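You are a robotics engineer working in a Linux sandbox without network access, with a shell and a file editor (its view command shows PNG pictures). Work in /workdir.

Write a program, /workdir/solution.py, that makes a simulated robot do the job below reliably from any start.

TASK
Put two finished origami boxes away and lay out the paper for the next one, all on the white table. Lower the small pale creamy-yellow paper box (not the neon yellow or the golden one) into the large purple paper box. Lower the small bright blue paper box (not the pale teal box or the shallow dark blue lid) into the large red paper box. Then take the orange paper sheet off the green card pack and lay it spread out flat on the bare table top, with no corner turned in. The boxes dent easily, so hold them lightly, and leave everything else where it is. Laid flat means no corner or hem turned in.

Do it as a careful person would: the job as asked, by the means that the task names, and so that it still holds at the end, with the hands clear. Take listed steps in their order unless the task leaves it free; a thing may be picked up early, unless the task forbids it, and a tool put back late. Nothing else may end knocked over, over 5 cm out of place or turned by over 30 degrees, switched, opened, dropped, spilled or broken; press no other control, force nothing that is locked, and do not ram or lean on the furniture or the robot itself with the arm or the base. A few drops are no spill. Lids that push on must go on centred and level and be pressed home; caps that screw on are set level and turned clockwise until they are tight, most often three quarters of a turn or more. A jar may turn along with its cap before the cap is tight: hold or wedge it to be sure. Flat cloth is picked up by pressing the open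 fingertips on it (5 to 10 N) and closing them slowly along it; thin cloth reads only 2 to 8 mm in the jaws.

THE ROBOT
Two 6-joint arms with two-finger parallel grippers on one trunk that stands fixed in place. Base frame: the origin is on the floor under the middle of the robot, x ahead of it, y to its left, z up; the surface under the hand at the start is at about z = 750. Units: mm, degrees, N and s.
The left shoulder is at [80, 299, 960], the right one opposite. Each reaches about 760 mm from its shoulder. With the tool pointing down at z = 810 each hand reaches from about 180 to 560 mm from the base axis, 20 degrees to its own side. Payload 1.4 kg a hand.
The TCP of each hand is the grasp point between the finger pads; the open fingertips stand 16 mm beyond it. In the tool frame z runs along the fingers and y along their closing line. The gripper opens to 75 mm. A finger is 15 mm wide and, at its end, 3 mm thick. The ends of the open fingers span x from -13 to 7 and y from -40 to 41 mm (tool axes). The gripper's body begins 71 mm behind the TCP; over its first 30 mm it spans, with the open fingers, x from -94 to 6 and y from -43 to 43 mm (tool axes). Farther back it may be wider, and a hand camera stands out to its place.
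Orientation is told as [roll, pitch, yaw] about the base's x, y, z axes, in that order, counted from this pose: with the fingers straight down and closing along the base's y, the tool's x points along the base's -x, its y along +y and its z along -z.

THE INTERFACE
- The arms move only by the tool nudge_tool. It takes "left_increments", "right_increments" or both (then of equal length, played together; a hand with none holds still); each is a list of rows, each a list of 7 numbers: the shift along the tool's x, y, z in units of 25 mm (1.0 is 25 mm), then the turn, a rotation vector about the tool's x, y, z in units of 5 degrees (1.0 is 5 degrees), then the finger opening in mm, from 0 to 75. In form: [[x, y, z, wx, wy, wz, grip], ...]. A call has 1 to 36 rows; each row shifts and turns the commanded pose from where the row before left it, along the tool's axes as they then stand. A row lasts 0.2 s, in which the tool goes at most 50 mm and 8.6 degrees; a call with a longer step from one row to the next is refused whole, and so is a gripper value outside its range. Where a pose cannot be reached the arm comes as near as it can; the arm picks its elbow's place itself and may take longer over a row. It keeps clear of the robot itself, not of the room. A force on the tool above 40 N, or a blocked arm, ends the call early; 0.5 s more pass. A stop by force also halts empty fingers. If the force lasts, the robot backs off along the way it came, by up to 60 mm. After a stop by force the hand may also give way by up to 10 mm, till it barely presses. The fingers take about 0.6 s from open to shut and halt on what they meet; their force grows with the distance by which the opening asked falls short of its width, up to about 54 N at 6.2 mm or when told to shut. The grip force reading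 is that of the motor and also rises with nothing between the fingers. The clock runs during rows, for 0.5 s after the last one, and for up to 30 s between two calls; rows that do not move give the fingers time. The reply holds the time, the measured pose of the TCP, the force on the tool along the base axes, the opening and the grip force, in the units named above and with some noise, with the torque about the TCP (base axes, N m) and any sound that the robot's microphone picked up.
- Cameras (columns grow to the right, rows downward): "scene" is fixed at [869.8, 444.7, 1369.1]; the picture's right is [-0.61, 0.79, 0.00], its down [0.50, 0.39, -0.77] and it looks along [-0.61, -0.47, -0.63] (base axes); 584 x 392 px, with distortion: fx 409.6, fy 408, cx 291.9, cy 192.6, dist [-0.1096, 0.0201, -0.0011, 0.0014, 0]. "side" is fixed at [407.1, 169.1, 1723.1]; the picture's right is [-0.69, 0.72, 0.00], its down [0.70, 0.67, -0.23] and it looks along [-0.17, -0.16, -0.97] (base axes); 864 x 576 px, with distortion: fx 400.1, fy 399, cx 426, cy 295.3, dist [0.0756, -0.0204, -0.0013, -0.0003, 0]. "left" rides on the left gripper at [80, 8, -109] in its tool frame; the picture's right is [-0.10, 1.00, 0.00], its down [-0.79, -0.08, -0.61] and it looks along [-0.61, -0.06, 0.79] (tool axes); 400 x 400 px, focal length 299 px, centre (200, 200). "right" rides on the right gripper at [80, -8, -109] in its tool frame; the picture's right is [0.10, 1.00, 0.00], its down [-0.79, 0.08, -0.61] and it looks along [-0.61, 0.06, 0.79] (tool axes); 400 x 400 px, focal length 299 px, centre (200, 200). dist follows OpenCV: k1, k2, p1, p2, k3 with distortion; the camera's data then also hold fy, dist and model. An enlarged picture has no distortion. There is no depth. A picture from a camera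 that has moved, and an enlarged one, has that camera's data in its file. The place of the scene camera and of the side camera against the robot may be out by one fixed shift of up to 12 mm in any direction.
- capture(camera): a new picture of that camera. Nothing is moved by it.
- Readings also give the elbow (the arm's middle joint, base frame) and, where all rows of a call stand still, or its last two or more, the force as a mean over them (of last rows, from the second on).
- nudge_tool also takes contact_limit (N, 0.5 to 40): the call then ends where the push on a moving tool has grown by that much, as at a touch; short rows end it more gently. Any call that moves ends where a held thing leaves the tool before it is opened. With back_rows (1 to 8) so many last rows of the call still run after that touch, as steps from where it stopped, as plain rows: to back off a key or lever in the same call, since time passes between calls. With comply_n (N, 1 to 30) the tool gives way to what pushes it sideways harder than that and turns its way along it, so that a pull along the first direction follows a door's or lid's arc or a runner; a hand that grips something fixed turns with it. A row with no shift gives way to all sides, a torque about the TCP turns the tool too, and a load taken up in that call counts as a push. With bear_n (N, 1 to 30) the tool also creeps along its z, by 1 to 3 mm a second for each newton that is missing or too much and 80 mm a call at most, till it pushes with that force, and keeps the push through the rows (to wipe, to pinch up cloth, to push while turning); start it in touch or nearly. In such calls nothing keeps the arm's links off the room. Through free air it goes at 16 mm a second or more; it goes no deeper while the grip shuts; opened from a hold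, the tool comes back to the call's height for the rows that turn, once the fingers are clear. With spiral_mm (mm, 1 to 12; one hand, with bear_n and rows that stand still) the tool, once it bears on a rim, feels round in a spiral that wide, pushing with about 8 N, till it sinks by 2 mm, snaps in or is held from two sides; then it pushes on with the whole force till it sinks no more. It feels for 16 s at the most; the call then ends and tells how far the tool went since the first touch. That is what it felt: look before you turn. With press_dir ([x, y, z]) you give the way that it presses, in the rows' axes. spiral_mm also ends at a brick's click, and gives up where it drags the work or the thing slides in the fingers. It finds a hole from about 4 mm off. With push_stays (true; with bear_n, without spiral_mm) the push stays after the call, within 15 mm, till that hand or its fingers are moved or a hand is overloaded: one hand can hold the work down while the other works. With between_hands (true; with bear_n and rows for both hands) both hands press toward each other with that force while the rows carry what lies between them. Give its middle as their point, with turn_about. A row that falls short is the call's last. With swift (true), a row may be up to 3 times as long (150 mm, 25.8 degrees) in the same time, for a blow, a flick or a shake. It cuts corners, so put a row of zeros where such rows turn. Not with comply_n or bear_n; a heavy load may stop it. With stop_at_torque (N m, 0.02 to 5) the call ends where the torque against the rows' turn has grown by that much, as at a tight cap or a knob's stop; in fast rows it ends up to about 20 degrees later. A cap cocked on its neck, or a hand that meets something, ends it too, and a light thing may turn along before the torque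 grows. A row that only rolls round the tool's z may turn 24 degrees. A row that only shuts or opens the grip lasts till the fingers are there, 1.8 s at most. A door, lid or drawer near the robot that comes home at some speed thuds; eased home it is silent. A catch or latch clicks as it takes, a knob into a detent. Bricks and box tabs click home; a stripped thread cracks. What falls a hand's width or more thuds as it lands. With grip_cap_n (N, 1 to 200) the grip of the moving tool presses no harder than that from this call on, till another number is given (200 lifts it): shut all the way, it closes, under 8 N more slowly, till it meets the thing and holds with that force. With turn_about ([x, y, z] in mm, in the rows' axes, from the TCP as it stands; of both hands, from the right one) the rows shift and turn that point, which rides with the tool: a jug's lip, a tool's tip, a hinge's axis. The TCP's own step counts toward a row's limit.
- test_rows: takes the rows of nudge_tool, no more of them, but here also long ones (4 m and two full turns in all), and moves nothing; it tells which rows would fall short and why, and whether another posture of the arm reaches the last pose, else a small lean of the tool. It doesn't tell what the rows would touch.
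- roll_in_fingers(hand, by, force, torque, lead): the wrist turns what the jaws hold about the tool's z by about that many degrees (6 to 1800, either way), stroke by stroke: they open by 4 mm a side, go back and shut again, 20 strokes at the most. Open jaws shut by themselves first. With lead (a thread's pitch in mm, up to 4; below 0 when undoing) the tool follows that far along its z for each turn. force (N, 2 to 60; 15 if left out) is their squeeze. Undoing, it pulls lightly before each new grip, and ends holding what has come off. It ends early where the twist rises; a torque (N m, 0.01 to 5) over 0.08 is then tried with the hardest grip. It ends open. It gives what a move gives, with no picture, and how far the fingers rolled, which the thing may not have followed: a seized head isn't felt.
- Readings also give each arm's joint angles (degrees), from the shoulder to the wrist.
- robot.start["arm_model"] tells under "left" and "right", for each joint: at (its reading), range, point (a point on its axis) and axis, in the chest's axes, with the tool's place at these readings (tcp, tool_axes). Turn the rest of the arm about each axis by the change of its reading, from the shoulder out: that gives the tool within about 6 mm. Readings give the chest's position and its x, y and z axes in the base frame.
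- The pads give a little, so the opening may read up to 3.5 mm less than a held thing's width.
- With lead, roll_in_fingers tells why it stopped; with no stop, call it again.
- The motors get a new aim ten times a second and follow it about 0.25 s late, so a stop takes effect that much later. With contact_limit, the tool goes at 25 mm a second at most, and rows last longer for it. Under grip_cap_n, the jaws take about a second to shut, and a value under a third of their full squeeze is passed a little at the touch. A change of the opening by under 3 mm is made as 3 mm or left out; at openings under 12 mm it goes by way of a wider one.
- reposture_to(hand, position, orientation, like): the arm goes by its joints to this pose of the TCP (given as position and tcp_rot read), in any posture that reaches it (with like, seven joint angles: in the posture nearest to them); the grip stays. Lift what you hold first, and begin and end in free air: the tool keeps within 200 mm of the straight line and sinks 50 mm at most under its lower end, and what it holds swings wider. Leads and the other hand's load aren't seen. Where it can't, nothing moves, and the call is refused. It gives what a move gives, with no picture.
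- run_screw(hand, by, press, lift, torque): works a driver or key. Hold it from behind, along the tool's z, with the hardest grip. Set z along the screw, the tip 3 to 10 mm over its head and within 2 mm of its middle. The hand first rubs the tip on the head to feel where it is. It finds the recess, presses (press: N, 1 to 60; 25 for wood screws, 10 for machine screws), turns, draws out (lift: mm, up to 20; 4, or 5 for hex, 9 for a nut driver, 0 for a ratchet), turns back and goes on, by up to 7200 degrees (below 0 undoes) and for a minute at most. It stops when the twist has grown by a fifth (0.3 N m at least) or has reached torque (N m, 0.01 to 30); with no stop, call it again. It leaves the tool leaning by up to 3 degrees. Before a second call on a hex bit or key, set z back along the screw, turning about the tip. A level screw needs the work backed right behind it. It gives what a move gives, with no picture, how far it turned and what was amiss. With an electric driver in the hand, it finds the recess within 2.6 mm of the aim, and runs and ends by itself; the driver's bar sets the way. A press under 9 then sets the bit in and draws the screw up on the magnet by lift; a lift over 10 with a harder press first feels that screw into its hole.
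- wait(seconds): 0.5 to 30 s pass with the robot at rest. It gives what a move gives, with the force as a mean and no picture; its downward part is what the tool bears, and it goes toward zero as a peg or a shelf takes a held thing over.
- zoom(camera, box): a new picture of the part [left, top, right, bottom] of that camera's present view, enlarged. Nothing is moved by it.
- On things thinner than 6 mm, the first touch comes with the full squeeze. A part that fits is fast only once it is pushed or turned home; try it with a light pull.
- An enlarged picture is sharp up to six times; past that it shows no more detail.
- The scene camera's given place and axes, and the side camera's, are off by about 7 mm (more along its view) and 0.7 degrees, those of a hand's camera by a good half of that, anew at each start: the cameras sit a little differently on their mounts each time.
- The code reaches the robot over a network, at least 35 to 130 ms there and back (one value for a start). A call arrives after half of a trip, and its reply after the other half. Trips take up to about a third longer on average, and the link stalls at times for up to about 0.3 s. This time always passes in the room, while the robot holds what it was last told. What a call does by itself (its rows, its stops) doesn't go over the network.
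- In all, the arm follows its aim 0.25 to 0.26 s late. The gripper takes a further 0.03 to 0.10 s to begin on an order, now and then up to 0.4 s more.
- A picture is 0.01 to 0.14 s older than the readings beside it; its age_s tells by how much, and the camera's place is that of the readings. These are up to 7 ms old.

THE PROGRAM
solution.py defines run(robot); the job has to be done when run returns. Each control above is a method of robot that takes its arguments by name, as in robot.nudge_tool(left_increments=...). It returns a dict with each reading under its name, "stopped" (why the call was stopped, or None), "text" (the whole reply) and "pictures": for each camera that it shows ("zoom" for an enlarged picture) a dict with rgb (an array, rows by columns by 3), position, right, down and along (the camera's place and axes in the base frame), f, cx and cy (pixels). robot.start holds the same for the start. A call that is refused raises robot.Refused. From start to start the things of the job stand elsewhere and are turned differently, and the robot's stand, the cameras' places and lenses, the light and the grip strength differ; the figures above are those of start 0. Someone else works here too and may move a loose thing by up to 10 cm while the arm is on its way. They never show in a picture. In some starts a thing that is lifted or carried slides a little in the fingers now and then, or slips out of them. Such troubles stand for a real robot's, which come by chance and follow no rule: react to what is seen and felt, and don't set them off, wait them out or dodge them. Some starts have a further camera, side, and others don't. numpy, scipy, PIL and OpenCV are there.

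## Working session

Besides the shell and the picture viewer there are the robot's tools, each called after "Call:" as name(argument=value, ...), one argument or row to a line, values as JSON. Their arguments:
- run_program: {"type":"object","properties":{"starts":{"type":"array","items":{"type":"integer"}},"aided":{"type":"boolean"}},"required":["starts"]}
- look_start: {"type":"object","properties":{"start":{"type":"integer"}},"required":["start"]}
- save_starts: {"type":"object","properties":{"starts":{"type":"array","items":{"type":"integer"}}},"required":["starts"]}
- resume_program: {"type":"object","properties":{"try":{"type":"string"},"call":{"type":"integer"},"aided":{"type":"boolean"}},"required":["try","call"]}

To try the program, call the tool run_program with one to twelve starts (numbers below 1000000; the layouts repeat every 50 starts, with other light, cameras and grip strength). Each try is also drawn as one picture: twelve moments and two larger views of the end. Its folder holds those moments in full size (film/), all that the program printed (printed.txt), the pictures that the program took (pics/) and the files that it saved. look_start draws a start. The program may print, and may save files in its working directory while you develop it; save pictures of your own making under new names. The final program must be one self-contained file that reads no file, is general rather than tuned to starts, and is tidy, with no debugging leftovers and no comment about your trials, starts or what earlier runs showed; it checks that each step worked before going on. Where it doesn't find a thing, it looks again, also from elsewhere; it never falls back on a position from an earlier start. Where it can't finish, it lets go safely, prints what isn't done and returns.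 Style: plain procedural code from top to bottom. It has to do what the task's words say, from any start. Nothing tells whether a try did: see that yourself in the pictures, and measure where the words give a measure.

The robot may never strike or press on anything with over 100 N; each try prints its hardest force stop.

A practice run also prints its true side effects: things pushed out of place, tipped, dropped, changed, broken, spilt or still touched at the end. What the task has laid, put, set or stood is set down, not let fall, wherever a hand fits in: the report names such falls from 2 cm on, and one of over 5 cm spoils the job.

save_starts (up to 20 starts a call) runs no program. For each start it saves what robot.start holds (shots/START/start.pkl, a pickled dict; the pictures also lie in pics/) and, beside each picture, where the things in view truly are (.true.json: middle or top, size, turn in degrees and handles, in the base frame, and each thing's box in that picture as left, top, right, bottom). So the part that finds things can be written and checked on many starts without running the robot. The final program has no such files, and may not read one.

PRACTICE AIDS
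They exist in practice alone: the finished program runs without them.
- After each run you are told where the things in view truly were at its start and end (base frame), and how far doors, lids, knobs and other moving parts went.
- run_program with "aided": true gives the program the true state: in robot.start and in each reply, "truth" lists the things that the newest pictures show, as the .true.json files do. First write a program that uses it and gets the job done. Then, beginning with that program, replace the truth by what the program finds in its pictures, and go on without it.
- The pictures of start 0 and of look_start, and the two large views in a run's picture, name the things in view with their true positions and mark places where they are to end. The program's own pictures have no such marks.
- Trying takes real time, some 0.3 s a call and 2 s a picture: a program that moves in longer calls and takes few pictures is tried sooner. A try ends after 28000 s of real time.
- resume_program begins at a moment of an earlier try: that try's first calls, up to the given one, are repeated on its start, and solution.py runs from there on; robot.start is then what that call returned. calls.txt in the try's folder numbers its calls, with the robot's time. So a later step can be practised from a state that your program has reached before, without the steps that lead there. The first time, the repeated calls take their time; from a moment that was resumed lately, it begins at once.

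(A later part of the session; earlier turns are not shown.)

Call:
run_program(
  starts=[5000,5001,5002,5004,5006,5008,5010,5012,5014,5015,5016,5017],
)

```text
start 5000: the program ran to its end; ended at 283 s after 174 calls; force stops 0; side effects: none; picture: runs/051_start5000/film.png
truly, at the start (base frame, mm): pale yellow paper box middle [602.0, 231.0, 788.0], turned -65.0 degrees; purple large paper box middle [280.0, 197.0, 768.0], turned 167.0 degrees; blue paper box middle [566.0, 233.0, 763.0], turned -64.0 degrees; red large paper box middle [437.0, 150.0, 768.0], turned -47.0 degrees; orange paper sheet middle [360.0, -80.0, 763.0], its own corners [[280.0, -10.0, 763.0], [290.0, -160.0, 763.0], [440.0, -150.0, 763.0], [430.0, 0.0, 763.0]], 100% lying open; white craft table top [490.0, 0.0, 750.0], turned -90.0 degrees; sealed card pack middle [360.0, -80.0, 756.0], turned -90.0 degrees; coat button middle [530.0, 360.0, 752.0], turned -61.0 degrees; coat button middle [505.0, 420.0, 752.0], turned -24.0 degrees; pale green paper sheet middle [570.0, 0.0, 751.0], its own corners [[498.0, 78.0, 752.0], [492.0, -72.0, 754.0], [641.0, -78.0, 750.0], [648.0, 72.0, 750.0]], 100% lying open; coat button middle [570.0, 410.0, 752.0], turned -77.0 degrees; coat button middle [490.0, 500.0, 752.0], turned -19.0 degrees; coat button middle [610.0, 360.0, 752.0], turned -3.0 degrees; coat button middle [540.0, 470.0, 752.0], turned -40.0 degrees; neon yellow paper box middle [646.0, 212.0, 763.0], turned -62.0 degrees; coat button middle [600.0, 465.0, 752.0], turned -56.0 degrees
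truly, at the end (base frame, mm): pale yellow paper box middle [276.0, 198.0, 764.0], turned 167.0 degrees; purple large paper box middle [284.0, 197.0, 768.0], turned 165.0 degrees; blue paper box middle [431.0, 152.0, 764.0], turned -41.0 degrees; red large paper box middle [432.0, 154.0, 768.0], turned -46.0 degrees; orange paper sheet middle [537.0, -190.0, 750.0], its own corners [[461.0, -116.0, 750.0], [463.0, -266.0, 750.0], [613.0, -264.0, 750.0], [611.0, -114.0, 750.0]], 100% lying open; white craft table top [490.0, 0.0, 750.0], turned -90.0 degrees; coat button middle [490.0, 500.0, 752.0], turned -19.0 degrees; coat button middle [505.0, 420.0, 752.0], turned -24.0 degrees; coat button middle [530.0, 360.0, 752.0], turned -61.0 degrees; coat button middle [540.0, 470.0, 752.0], turned -40.0 degrees; eraser middle [530.0, 560.0, 756.0], turned -70.0 degrees; coat button middle [570.0, 410.0, 752.0], turned -77.0 degrees

start 5001: the program ran to its end; ended at 237 s after 155 calls; force stops 0; side effects: none; picture: runs/051_start5001/film.png
truly, at the start (base frame, mm): pale yellow paper box middle [652.0, 231.0, 788.0], turned -65.0 degrees; purple large paper box middle [369.0, 316.0, 768.0], turned -97.0 degrees; blue paper box middle [616.0, 233.0, 763.0], turned -64.0 degrees; red large paper box middle [471.0, 191.0, 768.0], turned -146.0 degrees; orange paper sheet middle [410.0, -80.0, 763.0], its own corners [[330.0, -10.0, 763.0], [340.0, -160.0, 763.0], [490.0, -150.0, 763.0], [480.0, 0.0, 763.0]], 100% lying open; white craft table top [540.0, 0.0, 750.0], turned -90.0 degrees; sealed card pack middle [410.0, -80.0, 756.0], turned -90.0 degrees; coat button middle [580.0, 360.0, 752.0], turned -61.0 degrees; coat button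 middle [555.0, 420.0, 752.0], turned -24.0 degrees; coat button middle [540.0, 500.0, 752.0], turned -19.0 degrees; pale green paper sheet middle [620.0, 0.0, 751.0], its own corners [[548.0, 78.0, 752.0], [542.0, -72.0, 754.0], [691.0, -78.0, 750.0], [698.0, 72.0, 750.0]], 100% lying open; coat button middle [620.0, 410.0, 752.0], turned -77.0 degrees; coat button middle [590.0, 470.0, 752.0], turned -40.0 degrees; coat button middle [660.0, 360.0, 752.0], turned -3.0 degrees
truly, at the end (base frame, mm): pale yellow paper box middle [361.0, 314.0, 764.0], turned -5.0 degrees; purple large paper box middle [370.0, 315.0, 768.0], turned -94.0 degrees; blue paper box middle [465.0, 195.0, 764.0], turned -52.0 degrees; red large paper box middle [465.0, 196.0, 768.0], turned -147.0 degrees; orange paper sheet middle [355.0, -296.0, 750.0], its own corners [[276.0, -225.0, 750.0], [284.0, -375.0, 750.0], [434.0, -367.0, 750.0], [425.0, -217.0, 750.0]], 100% lying open; white craft table top [540.0, 0.0, 750.0], turned -90.0 degrees; coat button middle [540.0, 500.0, 752.0], turned -19.0 degrees; coat button middle [555.0, 420.0, 752.0], turned -24.0 degrees

start 5002: the program ran to its end; ended at 246 s after 155 calls; force stops 0; side effects: none; picture: runs/051_start5002/film.png
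truly, at the start (base frame, mm): pale yellow paper box middle [602.0, 231.0, 788.0], turned -65.0 degrees; purple large paper box middle [384.0, 279.0, 768.0], turned 119.0 degrees; blue paper box middle [566.0, 233.0, 763.0], turned -64.0 degrees; red large paper box middle [283.0, 149.0, 768.0], turned 63.0 degrees; orange paper sheet middle [360.0, -80.0, 763.0], its own corners [[280.0, -10.0, 763.0], [290.0, -160.0, 763.0], [440.0, -150.0, 763.0], [430.0, 0.0, 763.0]], 100% lying open; white craft table top [490.0, 0.0, 750.0], turned -90.0 degrees; sealed card pack middle [360.0, -80.0, 756.0], turned -90.0 degrees; coat button middle [530.0, 360.0, 752.0], turned -61.0 degrees; coat button middle [505.0, 420.0, 752.0], turned -24.0 degrees; pale green paper sheet middle [570.0, 0.0, 751.0], its own corners [[498.0, 78.0, 752.0], [492.0, -72.0, 754.0], [641.0, -78.0, 750.0], [648.0, 72.0, 750.0]], 100% lying open; coat button middle [570.0, 410.0, 752.0], turned -77.0 degrees; coat button middle [490.0, 500.0, 752.0], turned -19.0 degrees; coat button middle [610.0, 360.0, 752.0], turned -3.0 degrees; coat button middle [540.0, 470.0, 752.0], turned -40.0 degrees; neon yellow paper box middle [646.0, 212.0, 763.0], turned -62.0 degrees; coat button middle [600.0, 465.0, 752.0], turned -56.0 degrees
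truly, at the end (base frame, mm): pale yellow paper box middle [381.0, 280.0, 764.0], turned -62.0 degrees; purple large paper box middle [380.0, 283.0, 768.0], turned 117.0 degrees; blue paper box middle [280.0, 155.0, 764.0], turned 155.0 degrees; red large paper box middle [284.0, 148.0, 768.0], turned 63.0 degrees; orange paper sheet middle [324.0, -306.0, 750.0], its own corners [[244.0, -236.0, 750.0], [253.0, -386.0, 750.0], [403.0, -377.0, 750.0], [394.0, -227.0, 750.0]], 100% lying open; white craft table top [490.0, 0.0, 750.0], turned -90.0 degrees; coat button middle [490.0, 500.0, 752.0], turned -19.0 degrees; coat button middle [505.0, 420.0, 752.0], turned -24.0 degrees; coat button middle [530.0, 360.0, 752.0], turned -61.0 degrees; coat button middle [540.0, 470.0, 752.0], turned -40.0 degrees; eraser middle [530.0, 560.0, 756.0], turned -70.0 degrees; coat button middle [570.0, 410.0, 752.0], turned -77.0 degrees
The left hand: stopped in row 5 (left hand): the held thing left the tool; the commanded pose is now the measured one

start 5004: the program ran to its end; ended at 238 s after 156 calls; force stops 0; side effects: none; picture: runs/051_start5004/film.png
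truly, at the start (base frame, mm): pale yellow paper box middle [652.0, 231.0, 788.0], turned -65.0 degrees; purple large paper box middle [389.0, 399.0, 768.0], turned -55.0 degrees; blue paper box middle [616.0, 233.0, 763.0], turned -64.0 degrees; red large paper box middle [339.0, 129.0, 768.0], turned -63.0 degrees; orange paper sheet middle [410.0, -80.0, 763.0], its own corners [[330.0, -10.0, 763.0], [340.0, -160.0, 763.0], [490.0, -150.0, 763.0], [480.0, 0.0, 763.0]], 100% lying open; white craft table top [540.0, 0.0, 750.0], turned -90.0 degrees; sealed card pack middle [410.0, -80.0, 756.0], turned -90.0 degrees; coat button middle [580.0, 360.0, 752.0], turned -61.0 degrees; coat button middle [555.0, 420.0, 752.0], turned -24.0 degrees; coat button middle [540.0, 500.0, 752.0], turned -19.0 degrees; pale green paper sheet middle [620.0, 0.0, 751.0], its own corners [[548.0, 78.0, 752.0], [542.0, -72.0, 754.0], [691.0, -78.0, 750.0], [698.0, 72.0, 750.0]], 100% lying open; coat button middle [620.0, 410.0, 752.0], turned -77.0 degrees; coat button middle [590.0, 470.0, 752.0], turned -40.0 degrees; coat button middle [660.0, 360.0, 752.0], turned -3.0 degrees
truly, at the end (base frame, mm): pale yellow paper box middle [381.0, 396.0, 764.0], turned -146.0 degrees; purple large paper box middle [389.0, 400.0, 768.0], turned -55.0 degrees; blue paper box middle [334.0, 129.0, 764.0], turned -147.0 degrees; red large paper box middle [339.0, 129.0, 768.0], turned -63.0 degrees; orange paper sheet middle [372.0, -313.0, 750.0], its own corners [[292.0, -244.0, 750.0], [303.0, -394.0, 750.0], [452.0, -383.0, 750.0], [442.0, -233.0, 750.0]], 100% lying open; white craft table top [540.0, 0.0, 750.0], turned -90.0 degrees; coat button middle [540.0, 500.0, 752.0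], turned -19.0 degrees; coat button middle [555.0, 420.0, 752.0], turned -24.0 degrees

start 5006: the program ran to its end; ended at 221 s after 154 calls; force stops 0; side effects: none; picture: runs/051_start5006/film.png
truly, at the start (base frame, mm): pale yellow paper box middle [602.0, 181.0, 788.0], turned -65.0 degrees; purple large paper box middle [287.0, 472.0, 768.0], turned -117.0 degrees; blue paper box middle [566.0, 183.0, 763.0], turned -64.0 degrees; red large paper box middle [430.0, 295.0, 768.0], turned -171.0 degrees; orange paper sheet middle [360.0, -130.0, 763.0], its own corners [[280.0, -60.0, 763.0], [290.0, -210.0, 763.0], [440.0, -200.0, 763.0], [430.0, -50.0, 763.0]], 100% lying open; white craft table top [490.0, -50.0, 750.0], turned -90.0 degrees; sealed card pack middle [360.0, -130.0, 756.0], turned -90.0 degrees; coat button middle [505.0, 370.0, 752.0], turned -24.0 degrees; coat button middle [530.0, 310.0, 752.0], turned -61.0 degrees; coat button middle [490.0, 450.0, 752.0], turned -19.0 degrees; coat button middle [540.0, 420.0, 752.0], turned -40.0 degrees; coat button middle [570.0, 360.0, 752.0], turned -77.0 degrees; coat button middle [610.0, 310.0, 752.0], turned -3.0 degrees; eraser middle [530.0, 510.0, 756.0], turned -70.0 degrees; coat button middle [600.0, 415.0, 752.0], turned -56.0 degrees; pale green paper sheet middle [570.0, -50.0, 751.0], its own corners [[498.0, 28.0, 752.0], [492.0, -122.0, 754.0], [641.0, -128.0, 750.0], [648.0, 22.0, 750.0]], 100% lying open
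truly, at the end (base frame, mm): pale yellow paper box middle [283.0, 468.0, 764.0], turned -115.0 degrees; purple large paper box middle [287.0, 473.0, 768.0], turned -117.0 degrees; blue paper box middle [429.0, 297.0, 764.0], turned 12.0 degrees; red large paper box middle [430.0, 293.0, 768.0], turned -170.0 degrees; orange paper sheet middle [321.0, 104.0, 750.0], its own corners [[244.0, 177.0, 750.0], [249.0, 27.0, 750.0], [399.0, 32.0, 750.0], [393.0, 182.0, 750.0]], 100% lying open; white craft table top [490.0, -50.0, 750.0], turned -90.0 degrees; coat button middle [490.0, 450.0, 752.0], turned -19.0 degrees; coat button middle [505.0, 370.0, 752.0], turned -24.0 degrees; eraser middle [530.0, 510.0, 756.0], turned -70.0 degrees; coat button middle [540.0, 420.0, 752.0], turned -40.0 degrees; coat button middle [530.0, 310.0, 752.0], turned -61.0 degrees; coat button middle [570.0, 360.0, 752.0], turned -77.0 degrees; sealed card pack middle [360.0, -130.0, 756.0], turned -90.0 degrees

start 5008: the program ran to its end; ended at 236 s after 152 calls; force stops 0; side effects: none; picture: runs/051_start5008/film.png
truly, at the start (base frame, mm): pale yellow paper box middle [652.0, 231.0, 788.0], turned -65.0 degrees; purple large paper box middle [320.0, 408.0, 768.0], turned -8.0 degrees; blue paper box middle [616.0, 233.0, 763.0], turned -64.0 degrees; red large paper box middle [441.0, 251.0, 768.0], turned 147.0 degrees; orange paper sheet middle [410.0, -80.0, 763.0], its own corners [[330.0, -10.0, 763.0], [340.0, -160.0, 763.0], [490.0, -150.0, 763.0], [480.0, 0.0, 763.0]], 100% lying open; white craft table top [540.0, 0.0, 750.0], turned -90.0 degrees; sealed card pack middle [410.0, -80.0, 756.0], turned -90.0 degrees; coat button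 middle [555.0, 420.0, 752.0], turned -24.0 degrees; coat button middle [580.0, 360.0, 752.0], turned -61.0 degrees; coat button middle [540.0, 500.0, 752.0], turned -19.0 degrees; coat button middle [590.0, 470.0, 752.0], turned -40.0 degrees; coat button middle [620.0, 410.0, 752.0], turned -77.0 degrees; eraser middle [580.0, 560.0, 756.0], turned -70.0 degrees; coat button middle [660.0, 360.0, 752.0], turned -3.0 degrees; pale green paper sheet middle [620.0, 0.0, 751.0], its own corners [[548.0, 78.0, 752.0], [542.0, -72.0, 754.0], [691.0, -78.0, 750.0], [698.0, 72.0, 750.0]], 100% lying open; coat button middle [650.0, 465.0, 752.0], turned -56.0 degrees
truly, at the end (base frame, mm): pale yellow paper box middle [313.0, 406.0, 764.0], turned -11.0 degrees; purple large paper box middle [310.0, 405.0, 768.0], turned -14.0 degrees; blue paper box middle [440.0, 252.0, 764.0], turned -28.0 degrees; red large paper box middle [438.0, 252.0, 768.0], turned 147.0 degrees; orange paper sheet middle [393.0, -325.0, 750.0], its own corners [[313.0, -255.0, 750.0], [323.0, -404.0, 750.0], [472.0, -394.0, 750.0], [462.0, -245.0, 750.0]], 100% lying open; white craft table top [540.0, 0.0, 750.0], turned -90.0 degrees; coat button middle [540.0, 500.0, 752.0], turned -19.0 degrees; coat button middle [555.0, 420.0, 752.0], turned -24.0 degrees

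start 5010: the program ran to its end; ended at 246 s after 166 calls; force stops 0; side effects: none; picture: runs/051_start5010/film.png
truly, at the start (base frame, mm): pale yellow paper box middle [652.0, 231.0, 788.0], turned -65.0 degrees; purple large paper box middle [458.0, 547.0, 768.0], turned 65.0 degrees; blue paper box middle [616.0, 233.0, 763.0], turned -64.0 degrees; red large paper box middle [335.0, 397.0, 768.0], turned 108.0 degrees; orange paper sheet middle [410.0, -80.0, 763.0], its own corners [[330.0, -10.0, 763.0], [340.0, -160.0, 763.0], [490.0, -150.0, 763.0], [480.0, 0.0, 763.0]], 100% lying open; white craft table top [540.0, 0.0, 750.0], turned -90.0 degrees; coat button middle [555.0, 420.0, 752.0], turned -24.0 degrees; coat button middle [580.0, 360.0, 752.0], turned -61.0 degrees; sealed card pack middle [410.0, -80.0, 756.0], turned -90.0 degrees; coat button middle [540.0, 500.0, 752.0], turned -19.0 degrees; coat button middle [590.0, 470.0, 752.0], turned -40.0 degrees; bone folder middle [630.0, -305.0, 753.0], turned -6.0 degrees; coat button middle [620.0, 410.0, 752.0], turned -77.0 degrees; coat button middle [660.0, 360.0, 752.0], turned -3.0 degrees; eraser middle [580.0, 560.0, 756.0], turned -70.0 degrees; coat button middle [650.0, 465.0, 752.0], turned -56.0 degrees
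truly, at the end (base frame, mm): pale yellow paper box middle [454.0, 542.0, 764.0], turned -116.0 degrees; purple large paper box middle [457.0, 550.0, 768.0], turned 63.0 degrees; blue paper box middle [335.0, 398.0, 764.0], turned -68.0 degrees; red large paper box middle [335.0, 398.0, 768.0], turned 108.0 degrees; orange paper sheet middle [420.0, 144.0, 750.0], its own corners [[340.0, 213.0, 750.0], [351.0, 64.0, 750.0], [501.0, 75.0, 750.0], [489.0, 225.0, 750.0]], 100% lying open; white craft table top [540.0, 0.0, 750.0], turned -90.0 degrees; coat button middle [540.0, 500.0, 752.0], turned -19.0 degrees; coat button middle [555.0, 420.0, 752.0], turned -24.0 degrees; coat button middle [580.0, 360.0, 752.0], turned -61.0 degrees

start 5012: the program ran to its end; ended at 224 s after 154 calls; force stops 0; side effects: none; picture: runs/051_start5012/film.png
truly, at the start (base frame, mm): pale yellow paper box middle [652.0, 231.0, 788.0], turned -65.0 degrees; purple large paper box middle [437.0, 294.0, 768.0], turned -25.0 degrees; blue paper box middle [616.0, 233.0, 763.0], turned -64.0 degrees; red large paper box middle [363.0, 118.0, 768.0], turned 68.0 degrees; orange paper sheet middle [410.0, -80.0, 763.0], its own corners [[330.0, -10.0, 763.0], [340.0, -160.0, 763.0], [490.0, -150.0, 763.0], [480.0, 0.0, 763.0]], 100% lying open; white craft table top [540.0, 0.0, 750.0], turned -90.0 degrees; sealed card pack middle [410.0, -80.0, 756.0], turned -90.0 degrees; coat button middle [555.0, 420.0, 752.0], turned -24.0 degrees; coat button middle [580.0, 360.0, 752.0], turned -61.0 degrees; coat button middle [540.0, 500.0, 752.0], turned -19.0 degrees; coat button middle [620.0, 410.0, 752.0], turned -77.0 degrees; coat button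 middle [590.0, 470.0, 752.0], turned -40.0 degrees; coat button middle [660.0, 360.0, 752.0], turned -3.0 degrees; pale green paper sheet middle [620.0, 0.0, 751.0], its own corners [[548.0, 78.0, 752.0], [542.0, -72.0, 754.0], [691.0, -78.0, 750.0], [698.0, 72.0, 750.0]], 100% lying open; eraser middle [580.0, 560.0, 756.0], turned -70.0 degrees; coat button middle [650.0, 465.0, 752.0], turned -56.0 degrees
truly, at the end (base frame, mm): pale yellow paper box middle [437.0, 293.0, 764.0], turned -113.0 degrees; purple large paper box middle [437.0, 298.0, 768.0], turned -27.0 degrees; blue paper box middle [363.0, 114.0, 764.0], turned -108.0 degrees; red large paper box middle [363.0, 118.0, 768.0], turned 68.0 degrees; orange paper sheet middle [402.0, -349.0, 750.0], its own corners [[299.0, -323.0, 750.0], [375.0, -452.0, 750.0], [504.0, -376.0, 750.0], [428.0, -247.0, 750.0]], 100% lying open; white craft table top [540.0, 0.0, 750.0], turned -90.0 degrees; coat button middle [540.0, 500.0, 752.0], turned -19.0 degrees; coat button middle [555.0, 420.0, 752.0], turned -24.0 degrees

start 5014: the program ran to its end; ended at 218 s after 150 calls; force stops 0; side effects: none; picture: runs/051_start5014/film.png
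truly, at the start (base frame, mm): pale yellow paper box middle [652.0, 231.0, 788.0], turned -65.0 degrees; purple large paper box middle [464.0, 626.0, 768.0], turned -67.0 degrees; blue paper box middle [616.0, 233.0, 763.0], turned -64.0 degrees; red large paper box middle [389.0, 335.0, 768.0], turned -25.0 degrees; orange paper sheet middle [410.0, -80.0, 763.0], its own corners [[330.0, -10.0, 763.0], [340.0, -160.0, 763.0], [490.0, -150.0, 763.0], [480.0, 0.0, 763.0]], 100% lying open; white craft table top [540.0, 0.0, 750.0], turned -90.0 degrees; sealed card pack middle [410.0, -80.0, 756.0], turned -90.0 degrees; coat button middle [555.0, 420.0, 752.0], turned -24.0 degrees; coat button middle [580.0, 360.0, 752.0], turned -61.0 degrees; coat button middle [540.0, 500.0, 752.0], turned -19.0 degrees; coat button middle [590.0, 470.0, 752.0], turned -40.0 degrees; coat button middle [620.0, 410.0, 752.0], turned -77.0 degrees; pale green paper sheet middle [620.0, 0.0, 751.0], its own corners [[548.0, 78.0, 752.0], [542.0, -72.0, 754.0], [691.0, -78.0, 750.0], [698.0, 72.0, 750.0]], 100% lying open; coat button middle [660.0, 360.0, 752.0], turned -3.0 degrees; eraser middle [580.0, 560.0, 756.0], turned -70.0 degrees; coat button middle [650.0, 465.0, 752.0], turned -56.0 degrees
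truly, at the end (base frame, mm): pale yellow paper box middle [465.0, 627.0, 764.0], turned -67.0 degrees; purple large paper box middle [461.0, 629.0, 768.0], turned -70.0 degrees; blue paper box middle [388.0, 334.0, 764.0], turned -21.0 degrees; red large paper box middle [387.0, 335.0, 768.0], turned -26.0 degrees; orange paper sheet middle [366.0, -311.0, 750.0], its own corners [[284.0, -243.0, 750.0], [297.0, -392.0, 750.0], [447.0, -379.0, 750.0], [434.0, -230.0, 750.0]], 100% lying open; white craft table top [540.0, 0.0, 750.0], turned -90.0 degrees; coat button middle [540.0, 500.0, 752.0], turned -19.0 degrees; coat button middle [555.0, 420.0, 752.0], turned -24.0 degrees

start 5015: the program ran to its end; ended at 263 s after 160 calls; force stops 0; side effects: none; picture: runs/051_start5015/film.png
truly, at the start (base frame, mm): pale yellow paper box middle [589.0, -262.0, 788.0], turned -110.0 degrees; purple large paper box middle [332.0, -45.0, 768.0], turned 12.0 degrees; blue paper box middle [565.0, -235.0, 763.0], turned -109.0 degrees; red large paper box middle [453.0, -180.0, 768.0], turned 38.0 degrees; orange paper sheet middle [198.0, -311.0, 763.0], its own corners [[191.0, -205.0, 763.0], [92.0, -319.0, 763.0], [205.0, -417.0, 763.0], [304.0, -304.0, 763.0]], 100% lying open; white craft table top [346.0, -346.0, 750.0], turned -135.0 degrees; pale green paper sheet middle [403.0, -403.0, 751.0], its own corners [[407.0, -297.0, 752.0], [297.0, -398.0, 754.0], [398.0, -509.0, 750.0], [509.0, -407.0, 750.0]], 100% lying open; sealed card pack middle [198.0, -311.0, 756.0], turned -135.0 degrees; pale teal paper box middle [546.0, -459.0, 788.0], turned -93.0 degrees; golden yellow paper box middle [440.0, -557.0, 763.0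], turned -180.0 degrees; green paper box middle [514.0, -489.0, 763.0], turned -166.0 degrees; hot pink paper box middle [571.0, -416.0, 763.0], turned -152.0 degrees; neon yellow paper box middle [606.0, -307.0, 763.0], turned -107.0 degrees; bone folder middle [194.0, -626.0, 753.0], turned -51.0 degrees; white paper lid middle [565.0, -651.0, 759.0], turned -144.0 degrees; coat button middle [629.0, -120.0, 752.0], turned -106.0 degrees
truly, at the end (base frame, mm): pale yellow paper box middle [335.0, -42.0, 764.0], turned -77.0 degrees; purple large paper box middle [331.0, -46.0, 768.0], turned 12.0 degrees; blue paper box middle [456.0, -183.0, 764.0], turned -142.0 degrees; red large paper box middle [453.0, -180.0, 768.0], turned 38.0 degrees; orange paper sheet middle [250.0, -515.0, 750.0], its own corners [[232.0, -410.0, 750.0], [145.0, -532.0, 750.0], [267.0, -619.0, 750.0], [354.0, -497.0, 750.0]], 100% lying open; white craft table top [346.0, -346.0, 750.0], turned -135.0 degrees; sealed card pack middle [198.0, -311.0, 756.0], turned -135.0 degrees; pale green paper sheet middle [403.0, -403.0, 751.0], its own corners [[407.0, -297.0, 752.0], [297.0, -398.0, 754.0], [398.0, -509.0, 750.0], [509.0, -407.0, 750.0]], 100% lying open; bone folder middle [194.0, -626.0, 753.0], turned -51.0 degrees; golden yellow paper box middle [440.0, -557.0, 763.0], turned -180.0 degrees; pale teal paper box middle [546.0, -459.0, 788.0], turned -93.0 degrees; green paper box middle [514.0, -489.0, 763.0], turned -166.0 degrees; hot pink paper box middle [571.0, -416.0, 763.0], turned -152.0 degrees; rubber stamp middle [283.0, -778.0, 789.0], turned -125.0 degrees

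start 5016: the program ran to its end; ended at 246 s after 157 calls; force stops 0; side effects: none; picture: runs/051_start5016/film.png
truly, at the start (base frame, mm): pale yellow paper box middle [602.0, 281.0, 788.0], turned -65.0 degrees; purple large paper box middle [446.0, 357.0, 768.0], turned -34.0 degrees; blue paper box middle [566.0, 283.0, 763.0], turned -64.0 degrees; red large paper box middle [314.0, 148.0, 768.0], turned -147.0 degrees; orange paper sheet middle [360.0, -30.0, 763.0], its own corners [[280.0, 40.0, 763.0], [290.0, -110.0, 763.0], [440.0, -100.0, 763.0], [430.0, 50.0, 763.0]], 100% lying open; white craft table top [490.0, 50.0, 750.0], turned -90.0 degrees; sealed card pack middle [360.0, -30.0, 756.0], turned -90.0 degrees; pale green paper sheet middle [570.0, 50.0, 751.0], its own corners [[498.0, 128.0, 752.0], [492.0, -22.0, 754.0], [641.0, -28.0, 750.0], [648.0, 122.0, 750.0]], 100% lying open; coat button middle [530.0, 410.0, 752.0], turned -61.0 degrees; coat button middle [505.0, 470.0, 752.0], turned -24.0 degrees; coat button middle [570.0, 460.0, 752.0], turned -77.0 degrees; coat button middle [490.0, 550.0, 752.0], turned -19.0 degrees; coat button middle [540.0, 520.0, 752.0], turned -40.0 degrees; coat button middle [610.0, 410.0, 752.0], turned -3.0 degrees; neon yellow paper box middle [646.0, 262.0, 763.0], turned -62.0 degrees
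truly, at the end (base frame, mm): pale yellow paper box middle [445.0, 355.0, 764.0], turned -34.0 degrees; purple large paper box middle [449.0, 354.0, 768.0], turned -32.0 degrees; blue paper box middle [309.0, 154.0, 764.0], turned 33.0 degrees; red large paper box middle [314.0, 148.0, 768.0], turned -147.0 degrees; orange paper sheet middle [316.0, -267.0, 750.0], its own corners [[236.0, -197.0, 750.0], [246.0, -347.0, 750.0], [395.0, -338.0, 750.0], [386.0, -188.0, 750.0]], 100% lying open; white craft table top [490.0, 50.0, 750.0], turned -90.0 degrees; coat button middle [505.0, 470.0, 752.0], turned -24.0 degrees; coat button middle [490.0, 550.0, 752.0], turned -19.0 degrees; coat button middle [530.0, 410.0, 752.0], turned -61.0 degrees; coat button middle [540.0, 520.0, 752.0], turned -40.0 degrees; coat button middle [570.0, 460.0, 752.0], turned -77.0 degrees; eraser middle [530.0, 610.0, 756.0], turned -70.0 degrees

start 5017: the program ran to its end; ended at 250 s after 167 calls; force stops 0; side effects: none; picture: runs/051_start5017/film.png
truly, at the start (base frame, mm): pale yellow paper box middle [652.0, 231.0, 788.0], turned -65.0 degrees; purple large paper box middle [420.0, 265.0, 768.0], turned -152.0 degrees; blue paper box middle [616.0, 233.0, 763.0], turned -64.0 degrees; red large paper box middle [393.0, 123.0, 768.0], turned 77.0 degrees; orange paper sheet middle [410.0, -80.0, 763.0], its own corners [[330.0, -10.0, 763.0], [340.0, -160.0, 763.0], [490.0, -150.0, 763.0], [480.0, 0.0, 763.0]], 100% lying open; white craft table top [540.0, 0.0, 750.0], turned -90.0 degrees; sealed card pack middle [410.0, -80.0, 756.0], turned -90.0 degrees; coat button middle [580.0, 360.0, 752.0], turned -61.0 degrees; coat button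 middle [555.0, 420.0, 752.0], turned -24.0 degrees; pale green paper sheet middle [620.0, 0.0, 751.0], its own corners [[548.0, 78.0, 752.0], [542.0, -72.0, 754.0], [691.0, -78.0, 750.0], [698.0, 72.0, 750.0]], 100% lying open; coat button middle [540.0, 500.0, 752.0], turned -19.0 degrees; coat button middle [620.0, 410.0, 752.0], turned -77.0 degrees; coat button middle [590.0, 470.0, 752.0], turned -40.0 degrees
truly, at the end (base frame, mm): pale yellow paper box middle [419.0, 260.0, 764.0], turned -63.0 degrees; purple large paper box middle [419.0, 266.0, 768.0], turned -153.0 degrees; blue paper box middle [385.0, 124.0, 764.0], turned 171.0 degrees; red large paper box middle [393.0, 123.0, 768.0], turned 77.0 degrees; orange paper sheet middle [375.0, -314.0, 750.0], its own corners [[296.0, -243.0, 750.0], [304.0, -393.0, 750.0], [454.0, -385.0, 750.0], [446.0, -235.0, 750.0]], 100% lying open; white craft table top [540.0, 0.0, 750.0], turned -90.0 degrees; coat button middle [540.0, 500.0, 752.0], turned -19.0 degrees; coat button middle [555.0, 420.0, 752.0], turned -24.0 degrees
```

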